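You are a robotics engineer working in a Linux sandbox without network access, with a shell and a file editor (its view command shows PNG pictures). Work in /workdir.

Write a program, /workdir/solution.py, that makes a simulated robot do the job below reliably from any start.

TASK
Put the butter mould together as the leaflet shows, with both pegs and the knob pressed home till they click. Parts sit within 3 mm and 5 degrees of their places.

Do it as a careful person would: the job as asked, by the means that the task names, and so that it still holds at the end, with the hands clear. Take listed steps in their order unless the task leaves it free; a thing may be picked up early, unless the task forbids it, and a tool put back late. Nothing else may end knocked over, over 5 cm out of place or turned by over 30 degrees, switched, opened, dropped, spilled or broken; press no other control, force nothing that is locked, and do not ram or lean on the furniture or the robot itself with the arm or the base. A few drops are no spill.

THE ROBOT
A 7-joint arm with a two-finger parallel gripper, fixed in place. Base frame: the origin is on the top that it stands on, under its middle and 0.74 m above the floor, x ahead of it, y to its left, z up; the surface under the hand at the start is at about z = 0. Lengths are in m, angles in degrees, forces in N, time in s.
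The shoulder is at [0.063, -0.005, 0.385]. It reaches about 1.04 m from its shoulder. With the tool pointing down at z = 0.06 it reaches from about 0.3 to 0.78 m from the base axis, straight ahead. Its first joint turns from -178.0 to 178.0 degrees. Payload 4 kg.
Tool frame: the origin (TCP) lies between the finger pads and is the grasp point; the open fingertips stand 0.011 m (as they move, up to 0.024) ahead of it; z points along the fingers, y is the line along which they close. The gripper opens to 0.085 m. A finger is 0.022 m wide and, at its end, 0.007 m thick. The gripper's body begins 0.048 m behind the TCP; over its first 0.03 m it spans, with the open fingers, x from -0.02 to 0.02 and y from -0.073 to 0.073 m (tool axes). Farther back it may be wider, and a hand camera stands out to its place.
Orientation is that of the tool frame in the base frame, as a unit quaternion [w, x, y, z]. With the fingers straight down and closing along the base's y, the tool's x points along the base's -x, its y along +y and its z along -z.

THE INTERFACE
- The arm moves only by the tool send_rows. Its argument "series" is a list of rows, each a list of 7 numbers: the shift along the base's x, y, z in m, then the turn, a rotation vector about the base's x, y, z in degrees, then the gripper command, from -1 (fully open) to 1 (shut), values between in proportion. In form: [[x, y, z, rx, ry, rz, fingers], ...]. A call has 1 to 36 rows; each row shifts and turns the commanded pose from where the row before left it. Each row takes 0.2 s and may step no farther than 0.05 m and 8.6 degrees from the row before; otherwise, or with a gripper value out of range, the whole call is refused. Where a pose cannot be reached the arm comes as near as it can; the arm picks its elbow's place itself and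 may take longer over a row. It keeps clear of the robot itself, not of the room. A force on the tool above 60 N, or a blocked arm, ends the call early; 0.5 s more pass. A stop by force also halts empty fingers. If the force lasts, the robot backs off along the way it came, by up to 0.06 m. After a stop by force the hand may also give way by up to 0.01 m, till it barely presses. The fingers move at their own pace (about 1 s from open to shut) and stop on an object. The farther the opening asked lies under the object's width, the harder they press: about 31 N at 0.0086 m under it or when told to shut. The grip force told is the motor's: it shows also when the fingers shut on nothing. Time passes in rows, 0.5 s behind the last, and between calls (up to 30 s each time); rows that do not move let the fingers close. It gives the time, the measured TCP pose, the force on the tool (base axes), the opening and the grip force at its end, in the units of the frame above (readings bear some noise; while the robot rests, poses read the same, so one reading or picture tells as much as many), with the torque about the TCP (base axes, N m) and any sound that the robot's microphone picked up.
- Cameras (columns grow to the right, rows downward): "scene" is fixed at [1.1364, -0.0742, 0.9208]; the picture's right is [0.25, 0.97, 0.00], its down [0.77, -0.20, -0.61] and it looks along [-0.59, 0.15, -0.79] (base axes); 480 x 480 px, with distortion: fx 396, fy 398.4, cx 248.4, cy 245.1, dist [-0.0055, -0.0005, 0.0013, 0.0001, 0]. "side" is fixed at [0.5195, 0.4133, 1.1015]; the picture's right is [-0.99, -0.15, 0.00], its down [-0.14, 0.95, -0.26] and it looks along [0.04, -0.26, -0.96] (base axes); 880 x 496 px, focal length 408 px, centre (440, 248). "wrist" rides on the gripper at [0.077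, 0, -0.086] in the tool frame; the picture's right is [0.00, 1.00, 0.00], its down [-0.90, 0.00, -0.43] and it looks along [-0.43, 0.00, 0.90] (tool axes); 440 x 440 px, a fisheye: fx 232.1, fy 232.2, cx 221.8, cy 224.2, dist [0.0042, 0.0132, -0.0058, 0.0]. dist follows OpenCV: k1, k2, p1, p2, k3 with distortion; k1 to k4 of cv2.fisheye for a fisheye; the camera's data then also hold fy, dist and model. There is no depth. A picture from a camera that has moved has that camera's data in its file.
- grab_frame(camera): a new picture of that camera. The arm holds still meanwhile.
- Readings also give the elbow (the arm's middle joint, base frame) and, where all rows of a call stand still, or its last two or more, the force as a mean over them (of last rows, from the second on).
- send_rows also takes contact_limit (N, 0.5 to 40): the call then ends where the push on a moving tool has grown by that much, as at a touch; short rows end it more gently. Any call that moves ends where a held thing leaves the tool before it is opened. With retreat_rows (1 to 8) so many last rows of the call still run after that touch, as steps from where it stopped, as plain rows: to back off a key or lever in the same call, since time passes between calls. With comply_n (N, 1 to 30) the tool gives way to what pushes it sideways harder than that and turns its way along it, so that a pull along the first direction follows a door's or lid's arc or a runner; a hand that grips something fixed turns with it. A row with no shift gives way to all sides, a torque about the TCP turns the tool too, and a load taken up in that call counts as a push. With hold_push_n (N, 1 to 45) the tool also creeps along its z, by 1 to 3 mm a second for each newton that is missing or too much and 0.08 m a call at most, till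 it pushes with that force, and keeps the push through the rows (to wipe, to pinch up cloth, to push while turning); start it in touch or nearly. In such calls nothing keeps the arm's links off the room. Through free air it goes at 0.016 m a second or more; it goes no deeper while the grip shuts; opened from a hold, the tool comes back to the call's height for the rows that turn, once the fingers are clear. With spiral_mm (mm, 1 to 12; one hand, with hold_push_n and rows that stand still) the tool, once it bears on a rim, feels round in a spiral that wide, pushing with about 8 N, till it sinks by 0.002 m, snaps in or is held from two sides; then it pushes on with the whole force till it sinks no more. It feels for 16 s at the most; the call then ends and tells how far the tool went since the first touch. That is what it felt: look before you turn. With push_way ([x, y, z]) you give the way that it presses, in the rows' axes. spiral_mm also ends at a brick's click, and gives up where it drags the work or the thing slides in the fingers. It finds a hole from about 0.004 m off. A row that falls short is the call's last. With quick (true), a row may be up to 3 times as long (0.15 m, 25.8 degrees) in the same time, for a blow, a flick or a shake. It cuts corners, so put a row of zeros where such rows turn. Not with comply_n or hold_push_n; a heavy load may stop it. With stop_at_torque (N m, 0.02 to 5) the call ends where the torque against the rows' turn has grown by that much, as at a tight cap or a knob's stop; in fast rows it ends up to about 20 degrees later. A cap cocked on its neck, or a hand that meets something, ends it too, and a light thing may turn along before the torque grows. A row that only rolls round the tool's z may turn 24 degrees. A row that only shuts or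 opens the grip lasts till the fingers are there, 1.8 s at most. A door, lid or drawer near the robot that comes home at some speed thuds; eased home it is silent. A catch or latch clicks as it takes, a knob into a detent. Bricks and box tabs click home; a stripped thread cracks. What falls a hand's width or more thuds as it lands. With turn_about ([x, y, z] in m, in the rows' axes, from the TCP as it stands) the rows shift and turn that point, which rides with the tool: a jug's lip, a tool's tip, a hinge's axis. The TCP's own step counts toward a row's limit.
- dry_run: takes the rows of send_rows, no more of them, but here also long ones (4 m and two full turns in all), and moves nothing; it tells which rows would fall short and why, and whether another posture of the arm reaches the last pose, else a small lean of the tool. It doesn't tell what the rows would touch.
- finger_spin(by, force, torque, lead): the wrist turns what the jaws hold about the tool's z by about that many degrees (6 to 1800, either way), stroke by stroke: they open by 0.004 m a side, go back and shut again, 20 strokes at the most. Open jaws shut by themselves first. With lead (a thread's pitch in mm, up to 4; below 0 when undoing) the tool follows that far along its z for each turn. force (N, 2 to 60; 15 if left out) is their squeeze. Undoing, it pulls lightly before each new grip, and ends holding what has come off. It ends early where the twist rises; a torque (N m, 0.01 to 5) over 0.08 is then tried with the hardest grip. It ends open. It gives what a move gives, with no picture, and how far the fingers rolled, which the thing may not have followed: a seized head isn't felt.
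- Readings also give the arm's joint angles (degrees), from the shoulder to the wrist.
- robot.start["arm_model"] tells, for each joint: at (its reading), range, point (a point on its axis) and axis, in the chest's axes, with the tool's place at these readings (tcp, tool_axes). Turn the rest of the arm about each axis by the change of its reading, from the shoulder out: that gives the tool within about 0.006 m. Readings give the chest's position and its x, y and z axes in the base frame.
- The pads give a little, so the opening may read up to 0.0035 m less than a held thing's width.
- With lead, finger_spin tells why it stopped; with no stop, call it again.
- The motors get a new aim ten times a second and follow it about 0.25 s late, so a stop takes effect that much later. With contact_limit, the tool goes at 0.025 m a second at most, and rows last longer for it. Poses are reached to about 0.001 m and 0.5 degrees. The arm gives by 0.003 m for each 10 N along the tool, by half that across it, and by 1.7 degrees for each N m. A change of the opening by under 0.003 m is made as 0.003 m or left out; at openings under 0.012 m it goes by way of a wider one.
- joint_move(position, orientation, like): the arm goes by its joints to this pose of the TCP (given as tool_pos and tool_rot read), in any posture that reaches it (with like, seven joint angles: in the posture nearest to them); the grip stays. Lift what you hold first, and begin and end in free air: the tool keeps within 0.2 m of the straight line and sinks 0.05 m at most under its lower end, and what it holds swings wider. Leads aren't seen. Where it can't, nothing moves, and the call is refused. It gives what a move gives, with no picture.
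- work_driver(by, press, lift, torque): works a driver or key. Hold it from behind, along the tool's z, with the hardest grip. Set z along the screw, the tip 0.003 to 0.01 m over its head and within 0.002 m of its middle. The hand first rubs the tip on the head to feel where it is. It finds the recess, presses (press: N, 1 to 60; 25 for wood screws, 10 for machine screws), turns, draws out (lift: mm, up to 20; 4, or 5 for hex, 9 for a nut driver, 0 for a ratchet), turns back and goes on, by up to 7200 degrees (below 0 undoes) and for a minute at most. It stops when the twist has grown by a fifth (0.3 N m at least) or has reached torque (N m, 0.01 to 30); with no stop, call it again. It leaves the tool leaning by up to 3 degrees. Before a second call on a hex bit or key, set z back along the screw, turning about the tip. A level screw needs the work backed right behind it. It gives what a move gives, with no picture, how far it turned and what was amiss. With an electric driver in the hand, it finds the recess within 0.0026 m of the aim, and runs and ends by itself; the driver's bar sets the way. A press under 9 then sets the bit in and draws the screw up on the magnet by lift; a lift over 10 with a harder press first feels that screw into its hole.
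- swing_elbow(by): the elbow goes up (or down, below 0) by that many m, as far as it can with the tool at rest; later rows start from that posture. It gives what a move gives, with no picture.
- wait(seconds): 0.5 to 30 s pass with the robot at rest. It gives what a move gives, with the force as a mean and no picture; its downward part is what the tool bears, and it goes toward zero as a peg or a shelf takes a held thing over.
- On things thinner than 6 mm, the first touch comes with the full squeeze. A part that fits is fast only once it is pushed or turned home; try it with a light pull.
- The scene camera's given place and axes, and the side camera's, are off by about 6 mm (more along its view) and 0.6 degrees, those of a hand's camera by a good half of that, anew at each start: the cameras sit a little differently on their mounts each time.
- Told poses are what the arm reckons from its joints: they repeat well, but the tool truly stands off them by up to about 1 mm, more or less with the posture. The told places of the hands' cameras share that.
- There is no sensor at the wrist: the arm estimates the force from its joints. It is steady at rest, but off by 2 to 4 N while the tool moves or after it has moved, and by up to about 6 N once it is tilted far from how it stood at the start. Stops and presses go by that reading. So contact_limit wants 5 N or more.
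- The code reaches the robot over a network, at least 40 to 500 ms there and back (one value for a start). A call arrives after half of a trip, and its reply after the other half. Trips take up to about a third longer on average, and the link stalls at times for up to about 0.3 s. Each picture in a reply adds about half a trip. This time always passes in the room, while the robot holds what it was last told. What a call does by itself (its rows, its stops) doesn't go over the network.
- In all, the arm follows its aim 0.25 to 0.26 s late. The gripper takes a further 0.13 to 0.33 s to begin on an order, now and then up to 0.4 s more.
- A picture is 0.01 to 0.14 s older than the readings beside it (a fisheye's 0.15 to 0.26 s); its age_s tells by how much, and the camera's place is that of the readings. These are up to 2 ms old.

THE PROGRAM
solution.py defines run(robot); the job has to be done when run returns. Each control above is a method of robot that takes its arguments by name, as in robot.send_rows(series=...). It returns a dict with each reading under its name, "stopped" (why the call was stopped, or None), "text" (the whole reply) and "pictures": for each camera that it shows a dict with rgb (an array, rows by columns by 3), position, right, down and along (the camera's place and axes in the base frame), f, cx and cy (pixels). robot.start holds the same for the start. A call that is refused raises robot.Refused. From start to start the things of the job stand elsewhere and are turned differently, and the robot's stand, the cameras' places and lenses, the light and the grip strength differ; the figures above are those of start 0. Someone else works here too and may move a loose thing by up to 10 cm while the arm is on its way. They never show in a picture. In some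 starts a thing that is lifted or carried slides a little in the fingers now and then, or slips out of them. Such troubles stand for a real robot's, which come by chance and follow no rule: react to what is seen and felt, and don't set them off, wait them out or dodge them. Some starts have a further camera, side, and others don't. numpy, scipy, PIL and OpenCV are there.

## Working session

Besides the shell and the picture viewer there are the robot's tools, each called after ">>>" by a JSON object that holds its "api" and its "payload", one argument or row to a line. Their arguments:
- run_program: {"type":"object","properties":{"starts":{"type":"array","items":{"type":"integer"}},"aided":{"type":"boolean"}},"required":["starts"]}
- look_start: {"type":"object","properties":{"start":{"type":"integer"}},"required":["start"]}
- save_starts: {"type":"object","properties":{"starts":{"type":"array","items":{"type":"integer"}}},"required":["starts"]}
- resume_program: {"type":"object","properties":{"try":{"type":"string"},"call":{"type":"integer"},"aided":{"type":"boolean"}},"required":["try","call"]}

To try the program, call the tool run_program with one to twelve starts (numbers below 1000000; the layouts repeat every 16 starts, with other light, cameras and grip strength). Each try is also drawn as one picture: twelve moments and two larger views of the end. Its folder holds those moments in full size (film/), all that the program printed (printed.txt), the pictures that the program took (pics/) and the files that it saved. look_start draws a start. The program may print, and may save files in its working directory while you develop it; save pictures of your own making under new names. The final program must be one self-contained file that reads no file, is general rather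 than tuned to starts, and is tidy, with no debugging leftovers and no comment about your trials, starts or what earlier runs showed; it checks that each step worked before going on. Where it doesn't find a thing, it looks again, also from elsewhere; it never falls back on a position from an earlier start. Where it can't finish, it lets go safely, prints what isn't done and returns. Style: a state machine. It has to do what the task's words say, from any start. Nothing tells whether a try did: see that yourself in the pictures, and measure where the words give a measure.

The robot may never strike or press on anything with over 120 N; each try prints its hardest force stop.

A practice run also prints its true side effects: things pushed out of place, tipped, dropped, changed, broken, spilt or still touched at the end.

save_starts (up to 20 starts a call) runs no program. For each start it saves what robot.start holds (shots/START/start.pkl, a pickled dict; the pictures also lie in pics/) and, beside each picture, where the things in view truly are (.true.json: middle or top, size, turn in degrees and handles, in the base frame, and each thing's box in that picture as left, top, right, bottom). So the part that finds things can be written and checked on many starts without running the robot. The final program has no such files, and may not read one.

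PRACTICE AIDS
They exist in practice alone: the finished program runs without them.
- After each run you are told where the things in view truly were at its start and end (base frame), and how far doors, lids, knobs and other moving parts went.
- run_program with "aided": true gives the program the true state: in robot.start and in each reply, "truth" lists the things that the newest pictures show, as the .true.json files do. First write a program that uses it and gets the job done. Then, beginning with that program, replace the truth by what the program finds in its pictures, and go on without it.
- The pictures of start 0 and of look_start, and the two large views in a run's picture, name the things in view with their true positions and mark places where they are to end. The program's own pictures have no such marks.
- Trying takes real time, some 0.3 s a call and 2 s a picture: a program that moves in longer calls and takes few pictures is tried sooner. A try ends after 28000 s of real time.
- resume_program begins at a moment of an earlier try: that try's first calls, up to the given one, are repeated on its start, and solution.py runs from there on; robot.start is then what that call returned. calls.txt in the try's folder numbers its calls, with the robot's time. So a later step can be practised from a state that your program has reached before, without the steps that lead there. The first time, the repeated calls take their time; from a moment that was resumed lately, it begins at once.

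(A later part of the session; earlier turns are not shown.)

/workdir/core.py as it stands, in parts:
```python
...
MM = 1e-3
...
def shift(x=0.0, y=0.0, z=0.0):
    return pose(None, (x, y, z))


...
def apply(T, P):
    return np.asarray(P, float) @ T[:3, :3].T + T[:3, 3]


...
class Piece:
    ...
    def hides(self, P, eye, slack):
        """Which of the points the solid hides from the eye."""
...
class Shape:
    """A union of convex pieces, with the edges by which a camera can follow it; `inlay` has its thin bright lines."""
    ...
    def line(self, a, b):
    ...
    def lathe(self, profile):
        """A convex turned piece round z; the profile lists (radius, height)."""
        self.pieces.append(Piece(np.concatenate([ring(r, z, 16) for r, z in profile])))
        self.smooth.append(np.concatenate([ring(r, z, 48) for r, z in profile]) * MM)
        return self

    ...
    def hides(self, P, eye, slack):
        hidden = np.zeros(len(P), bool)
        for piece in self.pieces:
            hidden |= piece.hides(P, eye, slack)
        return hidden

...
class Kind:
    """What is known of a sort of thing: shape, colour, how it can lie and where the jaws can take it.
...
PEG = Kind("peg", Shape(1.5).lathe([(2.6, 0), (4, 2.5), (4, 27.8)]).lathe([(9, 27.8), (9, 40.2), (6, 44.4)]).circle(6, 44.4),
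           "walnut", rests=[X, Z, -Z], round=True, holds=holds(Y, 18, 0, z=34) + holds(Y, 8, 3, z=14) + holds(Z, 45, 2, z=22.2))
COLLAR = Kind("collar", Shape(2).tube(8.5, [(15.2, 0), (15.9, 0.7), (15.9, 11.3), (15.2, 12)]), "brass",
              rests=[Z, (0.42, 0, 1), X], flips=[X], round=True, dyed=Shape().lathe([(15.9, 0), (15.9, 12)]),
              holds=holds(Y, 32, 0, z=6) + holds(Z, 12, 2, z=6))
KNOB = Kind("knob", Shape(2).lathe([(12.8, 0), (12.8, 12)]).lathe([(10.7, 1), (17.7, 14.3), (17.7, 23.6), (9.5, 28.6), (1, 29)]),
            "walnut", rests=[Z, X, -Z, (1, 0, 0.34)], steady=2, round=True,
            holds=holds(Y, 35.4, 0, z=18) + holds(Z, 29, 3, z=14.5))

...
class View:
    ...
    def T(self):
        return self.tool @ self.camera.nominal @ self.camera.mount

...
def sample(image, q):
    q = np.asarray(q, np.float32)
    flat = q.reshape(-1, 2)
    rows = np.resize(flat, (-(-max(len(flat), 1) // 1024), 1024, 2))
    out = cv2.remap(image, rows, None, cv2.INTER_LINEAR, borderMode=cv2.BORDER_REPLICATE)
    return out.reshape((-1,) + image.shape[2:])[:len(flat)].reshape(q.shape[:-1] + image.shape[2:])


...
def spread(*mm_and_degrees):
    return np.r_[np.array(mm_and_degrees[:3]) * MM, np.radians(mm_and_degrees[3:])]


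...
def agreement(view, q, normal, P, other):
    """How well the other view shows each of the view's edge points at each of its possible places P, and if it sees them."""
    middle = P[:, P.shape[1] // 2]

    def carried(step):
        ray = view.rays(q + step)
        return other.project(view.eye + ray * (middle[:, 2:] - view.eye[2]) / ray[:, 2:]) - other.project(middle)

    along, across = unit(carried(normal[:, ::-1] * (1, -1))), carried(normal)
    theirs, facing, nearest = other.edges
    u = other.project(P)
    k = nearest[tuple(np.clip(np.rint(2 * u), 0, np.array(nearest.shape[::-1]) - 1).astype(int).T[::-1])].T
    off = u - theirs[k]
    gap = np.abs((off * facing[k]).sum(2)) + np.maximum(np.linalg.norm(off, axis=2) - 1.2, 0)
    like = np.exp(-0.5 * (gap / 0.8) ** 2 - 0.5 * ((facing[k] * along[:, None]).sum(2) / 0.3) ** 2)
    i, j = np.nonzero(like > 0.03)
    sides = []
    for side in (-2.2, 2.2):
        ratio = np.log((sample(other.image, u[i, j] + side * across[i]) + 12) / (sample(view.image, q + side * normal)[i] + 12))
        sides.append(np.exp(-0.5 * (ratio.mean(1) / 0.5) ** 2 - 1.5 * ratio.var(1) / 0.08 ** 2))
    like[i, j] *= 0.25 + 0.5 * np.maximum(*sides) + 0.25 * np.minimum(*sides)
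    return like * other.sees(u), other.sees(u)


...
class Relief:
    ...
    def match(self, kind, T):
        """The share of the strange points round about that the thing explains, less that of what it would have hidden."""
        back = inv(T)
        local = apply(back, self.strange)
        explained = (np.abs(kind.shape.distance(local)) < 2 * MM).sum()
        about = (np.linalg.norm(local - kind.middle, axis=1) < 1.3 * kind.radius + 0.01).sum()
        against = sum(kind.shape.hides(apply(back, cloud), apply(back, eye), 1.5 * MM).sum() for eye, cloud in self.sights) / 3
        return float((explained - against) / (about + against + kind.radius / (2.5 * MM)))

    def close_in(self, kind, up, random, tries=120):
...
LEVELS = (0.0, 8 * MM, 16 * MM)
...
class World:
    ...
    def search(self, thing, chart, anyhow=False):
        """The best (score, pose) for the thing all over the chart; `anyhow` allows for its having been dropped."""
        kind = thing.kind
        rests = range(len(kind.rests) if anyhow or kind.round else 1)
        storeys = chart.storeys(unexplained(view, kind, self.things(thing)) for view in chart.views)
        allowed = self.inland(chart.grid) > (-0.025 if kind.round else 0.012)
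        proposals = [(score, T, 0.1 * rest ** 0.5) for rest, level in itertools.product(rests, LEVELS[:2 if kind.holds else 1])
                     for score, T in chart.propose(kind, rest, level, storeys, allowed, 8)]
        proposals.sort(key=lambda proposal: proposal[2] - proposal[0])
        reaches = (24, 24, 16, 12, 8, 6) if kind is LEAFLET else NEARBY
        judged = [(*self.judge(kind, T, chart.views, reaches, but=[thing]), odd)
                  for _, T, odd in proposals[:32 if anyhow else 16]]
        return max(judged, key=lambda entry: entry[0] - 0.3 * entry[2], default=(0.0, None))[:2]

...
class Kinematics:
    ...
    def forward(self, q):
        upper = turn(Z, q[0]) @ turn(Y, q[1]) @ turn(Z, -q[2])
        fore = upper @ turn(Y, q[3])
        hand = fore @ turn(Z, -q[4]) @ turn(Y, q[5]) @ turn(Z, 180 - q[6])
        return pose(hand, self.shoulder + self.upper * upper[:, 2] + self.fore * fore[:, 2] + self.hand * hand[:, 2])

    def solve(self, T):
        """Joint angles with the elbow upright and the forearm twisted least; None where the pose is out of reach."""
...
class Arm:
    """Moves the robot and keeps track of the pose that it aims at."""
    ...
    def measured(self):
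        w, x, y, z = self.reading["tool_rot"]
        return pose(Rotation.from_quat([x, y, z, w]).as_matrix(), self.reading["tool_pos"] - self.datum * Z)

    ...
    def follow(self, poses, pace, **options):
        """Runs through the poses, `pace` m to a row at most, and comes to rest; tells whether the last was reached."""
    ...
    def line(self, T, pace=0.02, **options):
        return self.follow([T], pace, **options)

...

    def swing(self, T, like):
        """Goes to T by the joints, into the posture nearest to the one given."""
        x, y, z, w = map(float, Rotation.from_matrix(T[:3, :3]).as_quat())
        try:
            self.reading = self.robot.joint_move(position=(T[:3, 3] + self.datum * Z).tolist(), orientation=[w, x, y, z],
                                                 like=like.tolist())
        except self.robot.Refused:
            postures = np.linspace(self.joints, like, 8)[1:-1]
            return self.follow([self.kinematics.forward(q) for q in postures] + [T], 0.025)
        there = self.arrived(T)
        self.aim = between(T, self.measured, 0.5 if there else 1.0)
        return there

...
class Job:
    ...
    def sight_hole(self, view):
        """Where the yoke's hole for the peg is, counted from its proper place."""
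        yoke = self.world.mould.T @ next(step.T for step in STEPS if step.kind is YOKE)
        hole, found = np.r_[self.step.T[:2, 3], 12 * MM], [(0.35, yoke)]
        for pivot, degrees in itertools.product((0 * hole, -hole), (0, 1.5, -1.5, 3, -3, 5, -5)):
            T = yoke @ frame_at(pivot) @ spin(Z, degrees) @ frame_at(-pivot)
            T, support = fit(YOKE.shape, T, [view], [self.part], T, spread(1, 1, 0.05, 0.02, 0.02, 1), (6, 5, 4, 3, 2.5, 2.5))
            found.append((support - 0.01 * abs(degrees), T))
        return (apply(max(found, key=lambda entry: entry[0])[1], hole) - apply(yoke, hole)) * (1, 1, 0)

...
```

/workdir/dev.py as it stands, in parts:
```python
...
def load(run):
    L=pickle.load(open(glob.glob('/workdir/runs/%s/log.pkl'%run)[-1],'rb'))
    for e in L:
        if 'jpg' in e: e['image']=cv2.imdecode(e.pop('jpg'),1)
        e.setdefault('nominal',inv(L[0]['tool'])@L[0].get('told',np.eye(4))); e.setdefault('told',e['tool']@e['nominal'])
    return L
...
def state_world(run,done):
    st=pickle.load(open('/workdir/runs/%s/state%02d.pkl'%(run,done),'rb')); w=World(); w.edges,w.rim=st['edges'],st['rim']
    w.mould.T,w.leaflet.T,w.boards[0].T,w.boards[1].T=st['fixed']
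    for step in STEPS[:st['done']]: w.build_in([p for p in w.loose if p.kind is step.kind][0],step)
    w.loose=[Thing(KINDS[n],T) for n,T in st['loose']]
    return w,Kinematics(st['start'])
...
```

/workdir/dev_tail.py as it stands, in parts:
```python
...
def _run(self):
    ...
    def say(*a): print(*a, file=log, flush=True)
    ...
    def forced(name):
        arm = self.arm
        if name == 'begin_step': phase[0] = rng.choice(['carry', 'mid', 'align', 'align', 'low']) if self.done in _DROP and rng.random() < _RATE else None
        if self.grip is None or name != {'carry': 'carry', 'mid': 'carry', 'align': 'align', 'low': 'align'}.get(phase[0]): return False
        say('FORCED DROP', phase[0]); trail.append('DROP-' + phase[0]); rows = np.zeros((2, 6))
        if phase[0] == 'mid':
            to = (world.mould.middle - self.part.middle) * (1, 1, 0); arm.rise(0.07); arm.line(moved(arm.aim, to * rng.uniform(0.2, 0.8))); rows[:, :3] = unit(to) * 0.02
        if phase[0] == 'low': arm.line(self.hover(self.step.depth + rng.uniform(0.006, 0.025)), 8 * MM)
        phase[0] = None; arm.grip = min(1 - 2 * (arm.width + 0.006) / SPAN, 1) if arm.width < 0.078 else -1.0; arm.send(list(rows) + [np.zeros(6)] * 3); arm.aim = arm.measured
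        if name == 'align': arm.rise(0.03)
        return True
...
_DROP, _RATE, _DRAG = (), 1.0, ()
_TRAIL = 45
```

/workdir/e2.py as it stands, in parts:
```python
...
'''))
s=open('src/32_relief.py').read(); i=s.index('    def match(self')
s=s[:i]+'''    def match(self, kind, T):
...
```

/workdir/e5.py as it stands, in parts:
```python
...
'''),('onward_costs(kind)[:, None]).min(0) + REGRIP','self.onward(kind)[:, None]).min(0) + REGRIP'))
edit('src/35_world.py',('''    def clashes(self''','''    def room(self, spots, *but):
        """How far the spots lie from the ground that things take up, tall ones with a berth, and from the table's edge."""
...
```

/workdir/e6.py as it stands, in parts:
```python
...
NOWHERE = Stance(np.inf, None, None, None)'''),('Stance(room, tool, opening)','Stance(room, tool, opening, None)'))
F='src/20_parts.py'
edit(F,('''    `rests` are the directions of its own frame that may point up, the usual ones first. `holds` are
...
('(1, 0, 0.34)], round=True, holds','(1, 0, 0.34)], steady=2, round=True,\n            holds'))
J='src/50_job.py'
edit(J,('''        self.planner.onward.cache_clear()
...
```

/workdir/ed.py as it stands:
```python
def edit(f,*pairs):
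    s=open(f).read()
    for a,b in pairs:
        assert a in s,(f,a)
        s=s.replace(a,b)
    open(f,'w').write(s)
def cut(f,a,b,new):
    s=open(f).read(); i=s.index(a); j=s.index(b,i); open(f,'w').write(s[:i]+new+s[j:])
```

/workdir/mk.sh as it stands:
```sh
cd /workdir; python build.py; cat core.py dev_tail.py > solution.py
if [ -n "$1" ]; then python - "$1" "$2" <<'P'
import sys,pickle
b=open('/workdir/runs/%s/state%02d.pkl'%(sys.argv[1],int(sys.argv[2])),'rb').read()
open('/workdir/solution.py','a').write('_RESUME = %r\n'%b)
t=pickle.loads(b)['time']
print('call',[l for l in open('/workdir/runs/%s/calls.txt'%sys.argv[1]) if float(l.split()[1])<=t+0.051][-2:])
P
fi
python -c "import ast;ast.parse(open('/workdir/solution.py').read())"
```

```bash
cd /workdir; python - <<'E'
from ed import *
edit('src/20_parts.py',
('''           "walnut", rests=[X, Z, -Z], round=True, holds=holds(Y, 18, 0, z=34) + holds(Y, 8, 3, z=14) + holds(Z, 45, 2, z=22.2))''',
'''           "walnut", rests=[X, Z, -Z], round=True,
           holds=holds(Y, 18, 0, z=34) + holds(Y, 8, 3, z=14) + holds(Z, 45, 2, z=22.2))'''),
('''KNOB = Kind("knob", Shape(2).lathe([(12.8, 0), (12.8, 12)]).lathe([(10.7, 1), (17.7, 14.3), (17.7, 23.6), (9.5, 28.6), (1, 29)]),
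''','''KNOB = Kind("knob", Shape(2).lathe([(12.8, 0), (12.8, 12)])
            .lathe([(10.7, 1), (17.7, 14.3), (17.7, 23.6), (9.5, 28.6), (1, 29)]),
'''))
edit('src/32_relief.py',
('''        ratio = np.log((sample(other.image, u[i, j] + side * across[i]) + 12) / (sample(view.image, q + side * normal)[i] + 12))
''','''        theirs, ours = sample(other.image, u[i, j] + side * across[i]), sample(view.image, q + side * normal)[i]
        ratio = np.log((theirs + 12) / (ours + 12))
'''),
('''        against = sum(kind.shape.hides(apply(back, cloud), apply(back, eye), 1.5 * MM).sum() for eye, cloud in self.sights) / 3
''','''        against = sum(kind.shape.hides(apply(back, cloud), apply(back, eye), 1.5 * MM).sum()
                      for eye, cloud in self.sights) / 3
'''))
edit('src/35_world.py',
('''        proposals = [(score, T, 0.1 * rest ** 0.5) for rest, level in itertools.product(rests, LEVELS[:2 if kind.holds else 1])
''','''        levels = LEVELS[:2 if kind.holds else 1]
        proposals = [(score, T, 0.1 * rest ** 0.5) for rest, level in itertools.product(rests, levels)
'''))
edit('src/50_job.py',
('''        hole, found = np.r_[self.step.T[:2, 3], 12 * MM], [(0.35, yoke)]
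''','''        hole, found, leeway = np.r_[self.step.T[:2, 3], 12 * MM], [(0.35, yoke)], spread(1, 1, 0.05, 0.02, 0.02, 1)
'''),
('''[self.part], T, spread(1, 1, 0.05, 0.02, 0.02, 1), (6, 5, 4, 3, 2.5, 2.5))''','''[self.part], T, leeway, (6, 5, 4, 3, 2.5, 2.5))'''))
edit('dev_tail.py',
("        if self.grip is None or name != {","        if name == 'grasp' and self.done in _OFF and self.visits['grasp'] == 1: say('FORCED OFF'); trail.append('OFF'); self.plan = self.plan._replace(tool=self.plan.tool @ shift(x=_OFF[self.done]))\n        if self.grip is None or name != {"),
("_TRAIL = 45","_TRAIL = 45\n_OFF = {0: -0.04, 1: 0.022, 3: 0.02, 6: 0.025}"))
E
sed -n '/^def .*other/,/^class/p' src/32_relief.py | head -50; sh mk.sh; awk 'length>125{print FILENAME": "FNR": "length}' core.py; python -c "import solution"
```

```text
def agreement(view, q, normal, P, other):
    """How well the other view shows each of the view's edge points at each of its possible places P, and if it sees them."""
    middle = P[:, P.shape[1] // 2]

    def carried(step):
        ray = view.rays(q + step)
        return other.project(view.eye + ray * (middle[:, 2:] - view.eye[2]) / ray[:, 2:]) - other.project(middle)

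    along, across = unit(carried(normal[:, ::-1] * (1, -1))), carried(normal)
    theirs, facing, nearest = other.edges
    u = other.project(P)
    k = nearest[tuple(np.clip(np.rint(2 * u), 0, np.array(nearest.shape[::-1]) - 1).astype(int).T[::-1])].T
    off = u - theirs[k]
    gap = np.abs((off * facing[k]).sum(2)) + np.maximum(np.linalg.norm(off, axis=2) - 1.2, 0)
    like = np.exp(-0.5 * (gap / 0.8) ** 2 - 0.5 * ((facing[k] * along[:, None]).sum(2) / 0.3) ** 2)
    i, j = np.nonzero(like > 0.03)
    sides = []
    for side in (-2.2, 2.2):
        theirs, ours = sample(other.image, u[i, j] + side * across[i]), sample(view.image, q + side * normal)[i]
        ratio = np.log((theirs + 12) / (ours + 12))
        sides.append(np.exp(-0.5 * (ratio.mean(1) / 0.5) ** 2 - 1.5 * ratio.var(1) / 0.08 ** 2))
    like[i, j] *= 0.25 + 0.5 * np.maximum(*sides) + 0.25 * np.minimum(*sides)
    return like * other.sees(u), other.sees(u)


def edges_near(view, p, reach):
    """The view's edge points that may lie within reach of p, with their normals, in batches."""
    q, normal = (array[::2] for array in view.edges[:2])
    ray = view.rays(q)
    near = np.flatnonzero((np.linalg.norm(np.cross(ray, p - view.eye), axis=1) < reach) & (ray[:, 2] < -0.4))
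    return [(q[some], normal[some]) for some in np.array_split(near, 1 + len(near) // 500)]


def triangulate(view, q, normal, views, gaps):
    """The points in space at which these edge points of the view meet the edges of the other views."""
    ray = view.rays(q)
    drops = 1 / np.linspace(1 / (view.eye[2] + 4 * MM), 1 / max(view.eye[2] - 0.17, 0.1), 140)
    P = view.eye - ray[:, None] * (drops / ray[:, 2:])[..., None]
    votes, voters = np.sum([agreement(view, q, normal, P, other) for other in views if other is not view], axis=0)
    score = votes / np.maximum(voters, max(len(views) - 2, 2))
    peak = (score == ndimage.maximum_filter1d(score, 9, axis=1)) & (score > 0.2)
    merit = np.zeros(score.shape)
    if peak.any():
        gap = gaps(P[peak])
        merit[peak] = score[peak] + 0.2 * (np.abs(gap) < 2.5 * MM) - (gap < -2.5 * MM)
    second, best = np.sort(merit, axis=1)[:, -2:].T
    chosen = np.arange(len(P)), merit.argmax(1)
    return P[chosen][(best > np.maximum(0.45, second + 0.1)) & (score[chosen] > 0.45)]
```

```bash
cd /workdir; python - <<'E'
from ed import *
edit('src/32_relief.py',("        theirs, ours = sample(other","        there, here = sample(other"),("np.log((theirs + 12) / (ours + 12))","np.log((there + 12) / (here + 12))"))
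E
sh mk.sh; python -c "import solution"
```

```text
(no output)
```

>>> {"api": "run_program", "payload": {
  "starts": [210,211]
}}

```text
start 210: the program ran to its end; ended at 1456 s after 631 calls; force stops 0; side effects: none; picture: runs/030_start210/film.png
truly, at the start (base frame, m): butter mould base middle [0.516, 0.021, 0.045], turned 135.0 degrees; long side middle [0.697, -0.213, 0.04], turned 141.0 degrees; short end middle [0.765, -0.129, 0.037], turned 141.0 degrees; long side middle [0.731, -0.171, 0.04], turned 141.0 degrees; short end middle [0.798, -0.087, 0.037], turned 141.0 degrees; carved block middle [0.402, 0.199, 0.018], turned -127.0 degrees; plunger middle [0.158, 0.319, 0.044], turned 130.0 degrees; yoke middle [0.281, 0.189, 0.022], turned 135.0 degrees; stop collar middle [0.331, 0.24, 0.014], turned -78.0 degrees; yoke peg middle [0.434, 0.351, 0.011], turned 56.0 degrees; yoke peg middle [0.481, 0.27, 0.017], turned 140.0 degrees; plunger knob middle [0.314, 0.428, 0.015], turned 117.0 degrees; leaflet middle [0.43, -0.398, 0.133], turned 134.0 degrees; slotted board middle [0.748, -0.15, 0.009], turned 141.0 degrees
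truly, at the end (base frame, m): butter mould base middle [0.516, 0.021, 0.045], turned 135.0 degrees; long side middle [0.539, 0.044, 0.058], turned 135.0 degrees; short end middle [0.556, -0.018, 0.061], turned -135.0 degrees; long side middle [0.494, -0.002, 0.058], turned 135.0 degrees; short end middle [0.476, 0.06, 0.061], turned -135.0 degrees; carved block middle [0.517, 0.021, 0.036], turned -45.0 degrees; plunger middle [0.515, 0.021, 0.09], turned 135.0 degrees; yoke middle [0.516, 0.021, 0.096], turned 135.0 degrees; stop collar middle [0.516, 0.021, 0.108], turned -76.0 degrees; yoke peg middle [0.448, 0.089, 0.097], turned 78.0 degrees; yoke peg middle [0.584, -0.047, 0.097], turned -78.0 degrees; plunger knob middle [0.515, 0.021, 0.137], turned 118.0 degrees; butter board middle [0.343, 0.251, 0.013], turned 135.0 degrees; slotted board middle [0.748, -0.15, 0.009], turned 141.0 degrees
The butter mould is put together.
| OFF locate | OFF locate | | OFF locate | | | OFF align insert put_aside lay_down locate align insert | lay_down locate locate locate | inspect inspect | | | t1456 MB 315

start 211: the program ran to its end; ended at 1338 s after 620 calls; force stops 0; side effects: none; picture: runs/030_start211/film.png
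truly, at the start (base frame, m): butter mould base middle [0.539, 0.126, 0.045], turned 129.0 degrees; long side middle [0.66, -0.124, 0.04], turned 135.0 degrees; short end middle [0.737, -0.048, 0.037], turned 135.0 degrees; long side middle [0.699, -0.086, 0.04], turned 135.0 degrees; short end middle [0.775, -0.01, 0.037], turned 135.0 degrees; carved block middle [0.387, 0.278, 0.018], turned 135.0 degrees; plunger middle [0.299, 0.366, 0.052], turned 135.0 degrees; yoke middle [0.281, 0.26, 0.022], turned 135.0 degrees; stop collar middle [0.364, 0.402, 0.014], turned -121.0 degrees; yoke peg middle [0.429, 0.306, 0.017], turned -77.0 degrees; yoke peg middle [0.503, 0.373, 0.009], turned 75.0 degrees; plunger knob middle [0.251, 0.491, 0.015], turned 77.0 degrees; leaflet middle [0.472, -0.326, 0.133], turned 135.0 degrees; slotted board middle [0.718, -0.067, 0.009], turned 135.0 degrees
truly, at the end (base frame, m): butter mould base middle [0.593, 0.166, 0.045], turned 130.0 degrees; long side middle [0.618, 0.186, 0.058], turned 130.0 degrees; short end middle [0.629, 0.122, 0.061], turned -140.0 degrees; long side middle [0.568, 0.145, 0.058], turned 130.0 degrees; short end middle [0.558, 0.209, 0.061], turned -140.0 degrees; carved block middle [0.593, 0.165, 0.036], turned 130.0 degrees; plunger middle [0.594, 0.165, 0.09], turned 130.0 degrees; yoke middle [0.593, 0.165, 0.096], turned 130.0 degrees; stop collar middle [0.593, 0.165, 0.108], turned -125.0 degrees; yoke peg middle [0.655, 0.092, 0.097], turned -162.0 degrees; yoke peg middle [0.531, 0.239, 0.097], turned 126.0 degrees; plunger knob middle [0.594, 0.165, 0.137], turned 66.0 degrees; slotted board middle [0.718, -0.067, 0.009], turned 135.0 degrees; butter board middle [0.343, 0.322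, 0.013], turned 135.0 degrees
The butter mould is put together.
calibrate | OFF locate | OFF locate | | OFF locate | | | OFF locate | lay_down locate | recover recover recover put_aside lay_down locate | align | | t1338 MB 214
```

```bash
cd /workdir; grep -n -A60 "^locate yoke" runs/030_start210/log.txt | sed -n 1,135p | cut -c1-210
```

```text
179:locate yoke t636.0 pic 79
180-    track yoke 1.44 [281. 189.  22.] by [-0.  0.  0.] tilt 0.0
181-assess yoke t645.3 pic 81
182-    board butter board [-1.29  4.59 -0.14]
183-plan_grip yoke t645.3 pic 81
184-    plan 1.7 direct True w50 open 60 tilt 0 tcp [ 0.  0. -8.]
185-approach yoke t645.3 pic 81
186-grasp yoke t655.6 pic 82
187-FORCED OFF
188-    send 1 {} t666 z36.2 off [ 0.  -0.1  0.3] F [ 0.7 -0.4  1.2] w49.9  
189-lift yoke t666.1 pic 83
190-    part  [-0.   0.1 -0.1 -0.   0.1 -0.1] 
191-carry yoke t672.0 pic 84
192-    stance 1.1 tilt 0 early 5
193-align yoke t679.7 pic 84
194-    held 
195-insert yoke t687.8 pic 87
196-    send 28 {'contact_limit': 8} t691 z153.1 off [ 0.3  0.2 38.3] F [ 0.6 -0.3  0.9] w49.9 STOP row 6: touch 
197-    lowered [0. 0.] to 5.0: 43.3
198-    send 4 {'hold_push_n': 10, 'spiral_mm': 3} t709 z152.6 off [ 0.3  0.9 -0.5] F [-2.4 -1.7  6.9] w49.9  the tool went since the first touch: [0.0, 0.0008, -0.0003]
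199-    send 10 {} t712 z189.6 off [ 0.5  0.6 -3.2] F [ 1.3  0.4 -3.1] w49.9  
200-    at [  0.4   1.9 -79.8  -0.1  -0.2  -0.2]
201-align yoke t712.0 pic 87
202-    part  [-0.7  0.2 -0.6 -0.   0.1 -0.1] 
203-    held 
204-insert yoke t720.5 pic 90
205-    send 27 {'contact_limit': 8} t724 z152.6 off [ 0.4  0.2 38.4] F [0.3 0.8 1. ] w49.9 STOP row 6: touch 
206-    lowered [0. 0.] to 5.0: 43.4
207-    send 4 {'hold_push_n': 10, 'spiral_mm': 3} t742 z152.5 off [ 2.  -2.5 -0.1] F [0.4 3.9 5.8] w49.9  the tool went since the first touch: [0.0015, -0.0024, -0.0001]
208-    send 9 {} t744 z189.4 off [-1.4 -1.6 -2.8] F [ 0.2  0.6 -2.2] w49.9  
209-    at [ -3.5  -2.1 -80.2  -0.1   0.2   0.2]
210-put_aside yoke t744.5 pic 90
211-lay_down yoke t744.5 pic 90
212-    send 26 {'contact_limit': 6} t759 z23.6 off [ 0.3 -0.  20.8] F [0.  0.7 2.2] w49.9 STOP row 17: touch 
213:locate yoke t766.0 pic 90
214-    track yoke 1.46 [233. 389.  12.] by [ 12. -21.   1.] tilt 2.7
215-assess yoke t772.7 pic 92
216-plan_grip yoke t772.7 pic 92
217-    plan 2.1 direct True w50 open 60 tilt 3 tcp [-0.  0. 20.]
218-approach yoke t772.7 pic 92
219-grasp yoke t778.4 pic 93
220-    send 1 {} t789 z25.8 off [-0.   0.1  0.2] F [0.7 0.2 1.5] w49.9  
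221-lift yoke t789.4 pic 94
222-    part  [ 0.   0.1  0.  -0.  -0.1  0. ] 
223-carry yoke t795.5 pic 95
224-    stance 1.1 tilt 0 early 5
225-align yoke t806.5 pic 95
226-    held 
227-insert yoke t814.3 pic 98
228-    lowered [0. 0.] to 5.0: 3.6
229-    at [-0.4 -0.2  3.6 -0.  -0.1  0.2]
230-release yoke t822.3 pic 98
231-check yoke t831.5 pic 98
232-    in_place True 0.3 mm 0.1 deg 
233-end_step yoke t831.5 pic 99
234-begin_step yoke t831.5 pic 99
235-choose yoke t831.5 pic 99
236-locate peg t831.5 pic 99
237-    track peg 1.40 [480. 269.  17.] by [-0. -0.  1.] tilt 89.6
238-assess peg t845.3 pic 101
239-    board butter board [ 1.71 -4.78 -0.16]
240-plan_grip peg t845.3 pic 101
241-    plan 33.2 direct False w45 open 55 tilt 15 tcp [ 13. -14.  22.]
242-    cpu 23.5
243-approach peg t845.3 pic 101
244-grasp peg t872.5 pic 102
245-    send 1 {} t883 z33.2 off [-0.   0.1  0.7] F [ 1.3  0.6 -0.5] w44.9  
246-lift peg t883.2 pic 103
247-    part  [ 0.  0.  0.  0.  0. -0.] 
248-carry peg t889.0 pic 104
249-    stance 25.3 tilt 0 early 5
250-lay_down peg t889.0 pic 104
251-    send 26 {'contact_limit': 6} t897 z27.6 off [ 0.3  0.5 20.9] F [1.2 0.4 0.6] w44.9 STOP row 17: touch 
252-locate peg t903.6 pic 104
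253-    track peg 1.47 [536. 188.   9.] by [-4. -3. -0.] tilt 88.6
254-assess peg t913.3 pic 106
255-plan_grip peg t913.3 pic 106
256-    plan 15.7 direct True w18 open 28 tilt 44 tcp [-20.   0.  46.]
257-approach peg t913.3 pic 106
258-grasp peg t931.0 pic 107
259-    send 1 {} t942 z28.9 off [ 0.5  0.2 -0.4] F [ 1.6 -1.1  0.4] w0.0  
260-locate peg t948.6 pic 107
261-    track peg 1.51 [569. 146.  10.] by [ 33. -41.   0.] tilt 90.2
262-locate peg t971.1 pic 109
263-    track peg 1.39 [569. 146.   9.] by [ 0. -0. -1.] tilt 90.1
264-assess peg t991.8 pic 111
265-plan_grip peg t991.8 pic 111
266-    plan 14.3 direct True w18 open 28 tilt 30 tcp [21.  0. 39.]
267-approach peg t991.8 pic 111
268-grasp peg t1002.6 pic 112
269-    send 1 {} t1013 z29.2 off [-0.1 -0.1  0. ] F [ 2.6  1.6 -0.1] w17.5  
270-lift peg t1013.1 pic 113
271-    part  [-0.3  0.   0.1 -0.   0.1 -0. ] 
272-carry peg t1019.1 pic 114
273-    stance 9.1 tilt 60 early 14
```

```bash
cd /workdir; sed -n 1,10p runs/030_start211/log.txt | cut -c1-200;  grep -n -B16 -A30 "^recover" runs/030_start211/log.txt | cut -c1-260
```

```text
survey  t0.0 pic 0
    cpu 17.3
calibrate  t34.9 pic 7
    mould True [ -4.7  -67.53  -0.1    0.55]
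    mount [-0.35  3.42 -1.56 -0.01  0.07 -0.08] datum 0.00 missing []
calibrate  t101.9 pic 13
    mount [-0.53  2.03 -2.05 -0.12  0.09 -0.02] datum -0.08 missing []
begin_step  t158.9 pic 19
choose  t158.9 pic 19
locate carved block t158.9 pic 19
263-begin_step peg t969.2 pic 112
264-choose peg t969.2 pic 112
265-locate peg t969.2 pic 112
266-    track peg 1.46 [503. 373.   9.] by [2. 0. 1.] tilt 89.3
267-assess peg t983.0 pic 114
268-plan_grip peg t983.0 pic 114
269-    plan 17.5 direct True w18 open 28 tilt 29 tcp [-21.   0.  39.]
270-approach peg t983.0 pic 114
271-grasp peg t998.7 pic 115
272-    send 1 {} t1009 z29.5 off [ 0.4 -0.3 -0.2] F [ 1.2 -1.1  1.7] w18.0  
273-lift peg t1009.1 pic 116
274-    part  [-0.1  0.1 -0.  -0.  -0.   0. ] 
275-carry peg t1014.8 pic 117
276-    send 36 {} t1022 z260.8 off [ 76.1 257.5 130.6] F [ 3.2 -0.8  2.1] w18.0  out of reach, approached as far as the arm can: row 13 (row 13: joint 7 at its end (1 is at the shoulder); short by 0.02 m and 4.0 degrees)
277-    swing False [55. 59.  0. 68. 48. 92. 43.] [  3.4  75.4 -75.9  88.2 -89.8 -21.2 176.5] None w18.0
278-    stance 9.0 tilt 60 early 14
279:recover peg t1022.2 pic 117
280-    send 1 {} t1023 z260.7 off [-0.3  0.2 -0.1] F [ 3.  -0.8  1.9] w18.0  
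281-    send 4 {} t1025 z269.4 off [ -0.4   0.  -11.4] F [ 2.9 -0.8  2.2] w18.0  out of reach, approached as far as the arm can: row 2 (row 2: joint 7 at its end (1 is at the shoulder); short by 0.005 m and 0.0 degrees)
282-carry peg t1024.7 pic 117
283-    send 2 {} t1026 z278.2 off [ -0.9   0.4 -11.2] F [ 2.2 -1.1  2.1] w18.0  out of reach, approached as far as the arm can: row 1 (row 1: joint 7 at its end (1 is at the shoulder); short by 0.011 m and 0.0 degrees)
284-    stance 9.0 tilt 60 early 14
285:recover peg t1025.9 pic 117
286-    send 1 {} t1027 z277.9 off [-0.1  0.  -0.3] F [ 2.1 -1.   2.2] w18.0  
287-    send 4 {} t1028 z285.5 off [ -0.4   0.1 -12.7] F [ 2.6 -1.2  2.9] w18.0  out of reach, approached as far as the arm can: row 2 (row 2: joint 7 at its end (1 is at the shoulder); short by 0.005 m and 0.0 degrees)
288-carry peg t1028.3 pic 117
289-    send 2 {} t1030 z292.0 off [  0.    0.1 -13.5] F [ 1.8 -1.3  2.4] w18.0  out of reach, approached as far as the arm can: row 1 (row 1: joint 7 at its end (1 is at the shoulder); short by 0.014 m and 0.0 degrees)
290-    stance 9.0 tilt 60 early 14
291:recover peg t1029.5 pic 117
292-    send 1 {} t1031 z291.6 off [-0.2  0.  -0.4] F [ 1.8 -1.3  2.4] w18.0  
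293-    send 4 {} t1032 z299.1 off [ -0.3  -0.4 -12.9] F [ 2.9 -1.   2.3] w18.0  out of reach, approached as far as the arm can: row 2 (row 2: joint 7 at its end (1 is at the shoulder); short by 0.006 m and 0.0 degrees)
294-put_aside peg t1032.0 pic 117
295-lay_down peg t1032.0 pic 117
296-    swing True [ 67.  12.   0. 125. -38.  19.  57.] [  11.3   49.2  -93.3  123.5 -101.9  -50.   127.7] None w18.0
297-    send 26 {'contact_limit': 6} t1046 z29.0 off [-0.  -0.2 19.4] F [ 1.1 -0.7  1.1] w18.0 STOP row 18: touch 
298-locate peg t1052.5 pic 117
299-    track peg 1.37 [177. 450.  10.] by [-3.  0.  1.] tilt 91.5
300-assess peg t1064.5 pic 119
301-plan_grip peg t1064.5 pic 119
302-    plan 14.2 direct True w18 open 28 tilt 31 tcp [-21.   0.  39.]
303-approach peg t1064.5 pic 119
304-grasp peg t1074.8 pic 120
305-    send 1 {} t1085 z29.7 off [-0.1  0.5  0. ] F [ 2.  -1.2  1. ] w17.6  
306-lift peg t1085.1 pic 121
307-    part  [-0.5  0.2  0.  -0.1 -0.   0.3] 
308-carry peg t1090.6 pic 122
309-    stance 9.1 tilt 60 early 14
310-align peg t1101.2 pic 122
311-    hole [1.2  0.72]
312-    hole [1.25 0.66]
313-    held 
314-insert peg t1109.3 pic 125
315-    lowered [1.25 0.66] to 19.8: 19.4
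316-    send 5 {'contact_limit': 8} t1117 z130.0 off [0.5 0.9 3.4] F [-1.4  3.2  6.5] w17.6  
317-    lowered [0. 0.] to 14.0: 17.4
318-    lowered [1.3 0. ] to 14.0: 13.8
319-    at [ 0.3  0.7 13.8  0.  -0.1 -0. ]
320-release peg t1121.3 pic 125
321-check peg t1128.3 pic 125
```

```bash
cd /workdir; grep -h "    swing" runs/0{24,25,26,27,28,29,30}_start*/log.txt | cut -c1-170 | head -40; awk '$2>1005 && $2<1050' runs/030_start211/calls.txt; grep -c -i refus runs/0{24,27,28,29,30}_start*/calls.txt | grep -v ":0"; sed -n '/def route/,/^$/p' src/45_plan.py
```

```text
    swing False [  5.  34.   0. 100.   0.  47. 140.] [ 41.3  27.8  -3.6 111.9   2.9  40.3 127.8] the held thing left the tool; the commanded pose is now the measured one 
    swing True [ 55.  51.   0. 147. -49. -73. -15.] [  15.7   74.   -57.9  144.8  -53.7 -117.5   18.3] None w85.3
    swing True [ 27.  44.   0.  77.  25. 114.  25.] [ 43.1  46.5  30.7  78.   14.9 108.   41. ] None w15.9
    swing False [ 25.  54.  -0.  75. -19.  86.  72.] [64.4 45.4 -0.8 84.9  0.7 78.4 23.3] the held thing left the tool; the commanded pose is now the measured one w0.0
    swing False [ 83.  46.   0. 101.  14.  33. -95.] [ 77.2  46.8  -0.6  99.3  12.1  31.9 -78. ] the held thing left the tool; the commanded pose is now the measured one 
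    swing False [35. 48.  0. 88. 29. 81. 28.] [ 51.1  34.3 -13.  130.6  64.7 -20.9 -10.6] stopped in row 5: the held thing left the tool; the commanded pose is now the me
    swing True [ 90.  21.   0. 115.   3.  35. -13.] [ 57.4  28.2 -44.  114.   34.2  41.  -42.3] None w85.1
    swing True [ 68.  40.   0. 103.  27.  77.  23.] [ 54.3  42.5 -21.  102.2  36.3  83.2  12.3] None w17.6
    swing False [  8.  41.   0.  88. -17.  68. -36.] [ 9.2 66.9 -0.4 33.2 22.7 76.1 97.6] the held thing left the tool; the commanded pose is now the measured one w0.0
    swing True [54. 63.  0. 74. 43. 90. 33.] [74.5 69.3 42.7 75.  11.5 77.5 56.9] None w17.7
    swing False [  22.   60.    0.   73.   45.   82. -139.] [-29.7  43.1  -6.2  96.1 -12.   61.7 -30.6] the held thing left the tool; the commanded pose is now the measur
    swing False [55. 59.  0. 68. 48. 92. 43.] [  3.4  75.4 -75.9  88.2 -89.8 -21.2 176.5] None w18.0
    swing True [ 67.  12.   0. 125. -38.  19.  57.] [  11.3   49.2  -93.3  123.5 -101.9  -50.   127.7] None w18.0
455 1007.4 s send_rows
456 1009.1 s send_rows
457 1009.6 s grab_frame
458 1012.5 s send_rows
459 1014.8 s send_rows
460 1015.2 s grab_frame
461 1018.1 s send_rows
462 1022.2 s send_rows
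463 1023.4 s send_rows
464 1024.7 s send_rows
465 1025.9 s send_rows
466 1027.0 s send_rows
467 1028.3 s send_rows
468 1029.5 s send_rows
469 1030.7 s send_rows
470 1032.0 s send_rows
471 1038.3 s send_rows
472 1041.5 s send_rows
473 1046.0 s send_rows
474 1047.6 s send_rows
    def route(self, A, joints, B, points, *but):
        """The lowest safe way from A to B for these points of the tool frame: up, across and down.
grep: runs/025_start*/log.txt: No such file or directory
grep: runs/026_start*/log.txt: No such file or directory
```

```bash
cd /workdir; cat src/45_plan.py | sed -n 1,190p
```

```text
# ---------------------------------------------------------------- choosing grips and ways

TILT_LIMIT = 66
BACK = 0.07
MARGINS = ((5 * MM, 0.0), (3.3 * MM, 0.7), (2.2 * MM, 2.0))
REGRIP = 12.0
CAMERA_CORNERS = np.array([(122, -24, -65), (122, 24, -65), (75, 0, -62)]) * MM

Plan = collections.namedtuple("Plan", "cost grip width tool opening targets")
Stance = collections.namedtuple("Stance", "cost tool opening target")
NOWHERE = Stance(np.inf, None, None, None)


def crowding(gap):
    """The cost of passing a thing at this distance."""
    return np.where(gap > 0.9 * MM, (3 * MM / np.clip(gap, 0.9 * MM, 6 * MM)) ** 2 - 0.25, np.inf)


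def leaning(tools):
    tilt = np.degrees(np.arccos(np.clip(-tools[..., 2, 2], -1, 1)))
    return np.where(tilt < TILT_LIMIT, (tilt / 25) ** 2, np.inf)


def tip_corners(openings):
    """The corners of both fingertips (tool frame) for each of the openings."""
    corners = [(np.full_like(openings, x), side * (openings / 2 + y), fingertip(openings))
               for x in (-11 * MM, 0, 11 * MM) for y in (0, 7 * MM) for side in (-1, 1)]
    return np.moveaxis(np.array(corners), -1, 0)


@functools.lru_cache(maxsize=None)
def grips(kind):
    """Every way to hold a kind of thing: the tool's poses in its frame, the widths between the pads, the costs."""
    found = []
    offsets = (0, 3, -3, 6, -6) if kind.round else (0,)
    for axis, width, point, awkward in kind.holds:
        _, skin, berth = hand(round(width) + 2)
        skin = np.r_[skin[(berth > 0) & (berth < 8 * MM)], skin[berth == 10 * MM][::3]]
        for side, degrees, offset in itertools.product((1, -1), np.arange(0, 360, 7.5), offsets):
            z = turn(axis, degrees) @ np.roll(axis, 1)
            R = np.c_[np.cross(side * axis, z), side * axis, z]
            for bite, shallow in ((2, 4.0), (4, 2.0), (7, 0.7), (11, 0.2), (16, 0.0)):
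                G = pose(R, np.array(point) * MM + R @ (offset * MM, 0, bite * MM - fingertip(width * MM)))
                inside = apply(inv(G), kind.skin)
                depth = fingertip(width * MM) - inside[np.abs(inside[:, 0]) < 11 * MM, 2].min()
                if depth > 38 * MM or kind.shape.distance(apply(G, skin)).min() < 1.5 * MM:
                    break
                found.append((G, width * MM, awkward + shallow + (offset / 6) ** 2 + max(0, depth / MM - 26) / 6))
    return tuple(map(np.array, zip(*found)))


class Targets:
    """Poses at which a part may be let go, each with what it costs from there on; the first `final` are its place."""

    def __init__(self, planner, part, poses, costs, final):
        self.planner, self.part, self.poses, self.costs, self.final = planner, part, poses, costs, final
        self.mould, self.rows, self.stances = planner.world.mould.T, {}, {}

    def least(self, chosen):
        """For each of these grips, a cost that letting go can't go under."""
        G, widths, _ = grips(self.part.kind)
        new = [g for g in chosen if g not in self.rows]
        for k in range(0, len(new), 50):
            some = new[k:k + 50]
            self.rows.update(zip(some, self.planner.bounds(self.part, self.poses, self.costs, G[some], widths[some])))
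        return np.array([self.rows[g].min(initial=np.inf) for g in chosen])

    def best(self, g):
        if g not in self.stances:
            G, widths, _ = grips(self.part.kind)
            self.stances[g] = self.planner.best_stance(self.part, self.poses @ G[g], self.rows[g], self.costs, widths[g])
        return self.stances[g]


class Planner:
    """Chooses grips, places and ways that keep the hand clear of things and within the arm's reach."""

    def __init__(self, world, kinematics):
        self.world, self.kinematics = world, kinematics

    def clearance(self, tools, opening, *but):
        _, skin, berth = hand(round(opening / MM))
        return (self.world.gaps(np.array([apply(T, skin) for T in tools]), *but) - berth).min()

    def stance(self, tool, width, part):
        """What it costs to work at this pose, coming or going open along the fingers and shut straight up."""
        back = [tool @ shift(z=-d) for d in (0, 0.012, 0.03, BACK)]
        up = [moved(tool, d * Z) for d in (0, 0.012, 0.03, 0.06, 0.12)]
        cost = self.kinematics.strain(tool) + 0.5 * max(self.kinematics.strain(T) for T in (back[-1], up[-1]))
        if np.isinf(cost):
            return NOWHERE
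        shut, best = self.clearance(up[:-1], width, part), NOWHERE
        for margin, tight in MARGINS:
            if tight + crowding(shut) < best.cost:
                opening = width + 2 * margin
                room = tight + float(crowding(min(shut, self.clearance(back, opening, part))))
                best = min(best, Stance(room, tool, opening, None), key=lambda stance: stance.cost)
        return best._replace(cost=best.cost + cost + float(leaning(tool)))

    def bounds(self, part, poses, extra, G, widths):
        """For each grip on the part at each of its poses, a cost that it can't go under."""
        tools = poses[None] @ G[:, None]
        least = leaning(tools) + extra
        g, s = np.nonzero(np.isfinite(least))
        for k in range(0, len(g), 2000):
            i, j = g[k:k + 2000], s[k:k + 2000]
            tips = [tip_corners(widths[i] + more) for more in (0, 2 * MARGINS[-1][0])]
            tips = np.concatenate(tips + [np.tile(CAMERA_CORNERS, (len(i), 1, 1))], axis=1)
            P = tips @ tools[i, j, :3, :3].transpose(0, 2, 1) + tools[i, j, None, :3, 3]
            least[i, j] += crowding(self.world.gaps(P, part, reach=6 * MM).min(1))
        return least

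    def best_stance(self, part, tools, least, extra, width, limit=np.inf):
        best = NOWHERE
        for k in np.argsort(least):
            if not least[k] < min(limit, best.cost - 0.1):
                break
            stance = self.stance(tools[k], width, part)
            if stance.cost + extra[k] < best.cost:
                best = stance._replace(cost=stance.cost + extra[k], target=k)
        return best

    def fetch(self, part, T, targets, shunned=(), limit=np.inf, slack=0.2):
        """The best grip for taking the part from pose T to one of the targets."""
        G, widths, own = grips(part.kind)
        own = own + sum(4.0 * (np.abs(G - grip).max((1, 2)) < 0.14) for grip in shunned)
        poses = T @ part.kind.symmetries
        picks = self.bounds(part, poses, 0.0, G, widths)
        least = own + picks.min(1)
        usable = np.flatnonzero(least < limit)
        least[usable] += targets.least(usable)
        best = None
        for g in usable[np.argsort(least[usable])][:800]:
            if not least[g] < limit:
                break
            rest = own[g] + targets.best(g).cost
            if rest < limit:
                pick = self.best_stance(part, poses @ G[g], picks[g], np.zeros(len(poses)), widths[g], limit - rest)
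                if rest + pick.cost < limit:
                    best = Plan(rest + pick.cost, G[g], widths[g], pick.tool, pick.opening, targets)
                    limit = best.cost - slack
        return best

    def free_spots(self, part):
        """A few spots of the table that have room for the part and for the hand."""
        spots = np.array(list(itertools.product(np.arange(0.0, 0.7, 0.02), np.arange(-0.35, 0.6, 0.02))))
        radius = np.linalg.norm(spots - self.kinematics.shoulder[:2], axis=1)
        merit = np.minimum(self.world.room(spots, part), 0.11) - 0.4 * np.abs(radius - 0.47)
        return thinned(spots[np.argsort(-merit)], 0.1)[:3]

    def resting_poses(self, part):
        """Ways to lay the part on the free spots."""
        kind, poses = part.kind, []
        for spot in self.free_spots(part):
            for rest, yaw in itertools.product(kind.rests[:kind.steady], range(0, 360, 30)):
                T = shift(*spot) @ spin(Z, yaw) @ rest
                if (self.world.room(apply(T, kind.corners)[:, :2], part).min() > 0.012
                        and all(np.any(np.array(kind.apart(T, other)) > (MM, 1)) for other in poses)):
                    poses.append(T)
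        return poses

    def aside(self, part):
        """Targets for having the part out of the way, or for taking it up anew, upright if it can be."""
        poses = self.resting_poses(part)
        costs = np.repeat([angle(T[:3, 2], Z) / 10 for T in poses], len(part.kind.symmetries))
        return Targets(self, part, np.array([T @ part.kind.symmetries for T in poses]).reshape(-1, 4, 4), costs, 0)

    def ways(self, part, step):
        """Ever more targets for the part: its place, then poses on the table that are one, two or more regrips from that."""
        kind = part.kind
        goal, early = [self.world.mould.T @ shift(z=z) @ step.T for z in step.early], list(step.early / (7 * MM))

        def targets(poses, costs):
            return Targets(self, part, np.concatenate([T @ kind.symmetries for T in goal + poses]),
                           np.repeat(early + costs, len(kind.symmetries)), len(goal) * len(kind.symmetries))

        if kind is step.kind:
            last = targets([], [])
            yield last
            poses = self.resting_poses(part)
            costs = np.full(len(poses), np.inf)
            for regrips in (1, 2, 3):
                for k in np.flatnonzero(np.isinf(costs)):
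                    plan = self.fetch(part, poses[k], last, limit=26 * regrips, slack=2.0)
                    costs[k] = plan.cost + REGRIP if plan else np.inf
                good = np.flatnonzero(np.isfinite(costs))
                last = targets([poses[k] for k in good], list(costs[good]))
                yield last
        yield self.aside(part)
```

```bash
cd /workdir; sed -n '/def route/,$p' src/45_plan.py; sed -n '460,466p' runs/030_start211/calls.txt; head -5 runs/030_start211/calls.txt; python - <<'E'
from dev import *
L=load('030_start211')
for e in L[114:118]: print(e['n'],e['state'],e['tool'][:3,3],e['tool'][:3,2],e['tool'][:3,0])
w,k=state_world('030_start211',8)
print(k.range)
for e in L[114:118]: print(k.solve(e['tool']))
E
```

```text
    def route(self, A, joints, B, points, *but):
        """The lowest safe way from A to B for these points of the tool frame: up, across and down.

        Gives the poses over A and B and the postures that lead from one to the other; none for a short, straight way.
        """
        K = self.kinematics
        distance, degrees = apart(A, B)
        upright = K.solve(A)
        drift = np.zeros(7) if upright is None else joints - upright
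        straight = distance < 0.16 and degrees < 25 and np.abs(drift[:4]).max() < 25
        for height in np.arange(max(A[2, 3], B[2, 3]), 0.5, 0.02):
            up, over = (moved(T, (height - T[2, 3]) * Z) for T in (A, B))
            if K.solve(over) is None:
                break
            first, last = joints if K.solve(up) is None else K.solve(up) + drift, K.solve(over)
            share = np.linspace(0, 1, 25)
            across = [between(up, over, t) if straight else K.forward(first + t * (last - first)) for t in share]
            legs = 0 if straight else int(abs(last[0] - first[0]) / 65) + 1
            found = up, [first + (last - first) * (k + 1) / legs for k in range(legs)], over
            if self.world.gaps(np.array([apply(T, points) for T in across]), *but).min() > (0.015 if straight else 0.035):
                break
        return found
460 1015.2 s grab_frame
461 1018.1 s send_rows
462 1022.2 s send_rows
463 1023.4 s send_rows
464 1024.7 s send_rows
465 1025.9 s send_rows
466 1027.0 s send_rows
1 1.6 s send_rows
2 10.5 s joint_move
3 11.8 s send_rows
4 12.3 s grab_frame
5 14.5 s joint_move
114 approach [0.49 0.32 0.09] [ 0.13  0.47 -0.87] [0.23 0.84 0.49]
115 grasp [0.5  0.36 0.03] [ 0.13  0.47 -0.87] [0.23 0.84 0.49]
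116 lift [0.5  0.36 0.1 ] [ 0.13  0.47 -0.87] [0.23 0.84 0.49]
117 locate [0.25 0.43 0.1 ] [ 0. -0. -1.] [-0.43  0.9  -0.01]
[[-175.  175.]
 [-126.  126.]
 [-175.  175.]
 [   2.  145.]
 [-175.  175.]
 [-117.  117.]
 [-175.  175.]]
[ 24.72  49.73   0.   110.32 -89.66  21.77 135.55]
[ 28.    59.1    0.   104.25  78.46 -21.08 -35.04]
[ 28.06  49.36   0.   105.9  -80.31  20.91 122.21]
[ 66.52  45.47   0.   102.63   0.52  32.05  48.26]
```

```bash
cd /workdir; python - <<'E'
from ed import *
edit('src/40_arm.py',
('''    def swing(self, T, like):
        """Goes to T by the joints, into the posture nearest to the one given."""
''','''    def swing(self, T, like, halvings=2):
        """Goes to T by the joints, into the posture nearest to the one given; by halves if the whole is refused."""
'''),
('''            postures = np.linspace(self.joints, like, 8)[1:-1]
            return self.follow([self.kinematics.forward(q) for q in postures] + [T], 0.025)
''','''            if not halvings:
                return self.line(T, 0.025)
            half = (self.joints + like) / 2
            return self.swing(self.kinematics.forward(half), half, halvings - 1) and self.swing(T, like, halvings - 1)
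'''))
E
sh mk.sh; python - <<'E'
import pickle
st=pickle.load(open('/workdir/runs/030_start211/state08.pkl','rb'))
s={k:st['start'][k] for k in ('arm_model','chest position')}
open('/workdir/solution.py','w').write(open('/workdir/core.py').read()+'''
import pickle
def run(robot):
    np.set_printoptions(precision=2,suppress=True,linewidth=200)
    robot.start=dict(robot.start,**pickle.loads(%r))
    class R:
        Refused=robot.Refused; start=robot.start; send_rows=robot.send_rows
        def joint_move(**k):
            try: r=robot.joint_move(**k); print('moved',np.array(k['like']),np.array(r['joint angles']),r['stopped'],np.array(r['tool_pos'])); return r
            except robot.Refused as x: print('refused',np.array(k['like']),str(x)[:400]); raise
    arm=Arm(R); arm.grip=1.0
    print(arm.joints,arm.measured[:3,3])
    like=np.array([55,59,0,68,48,92,43.]); T=arm.kinematics.forward(like); print(T[:3,3])
    print(arm.swing(T,like),arm.joints)
'''%pickle.dumps(s))
E
```

```text
(no output)
```

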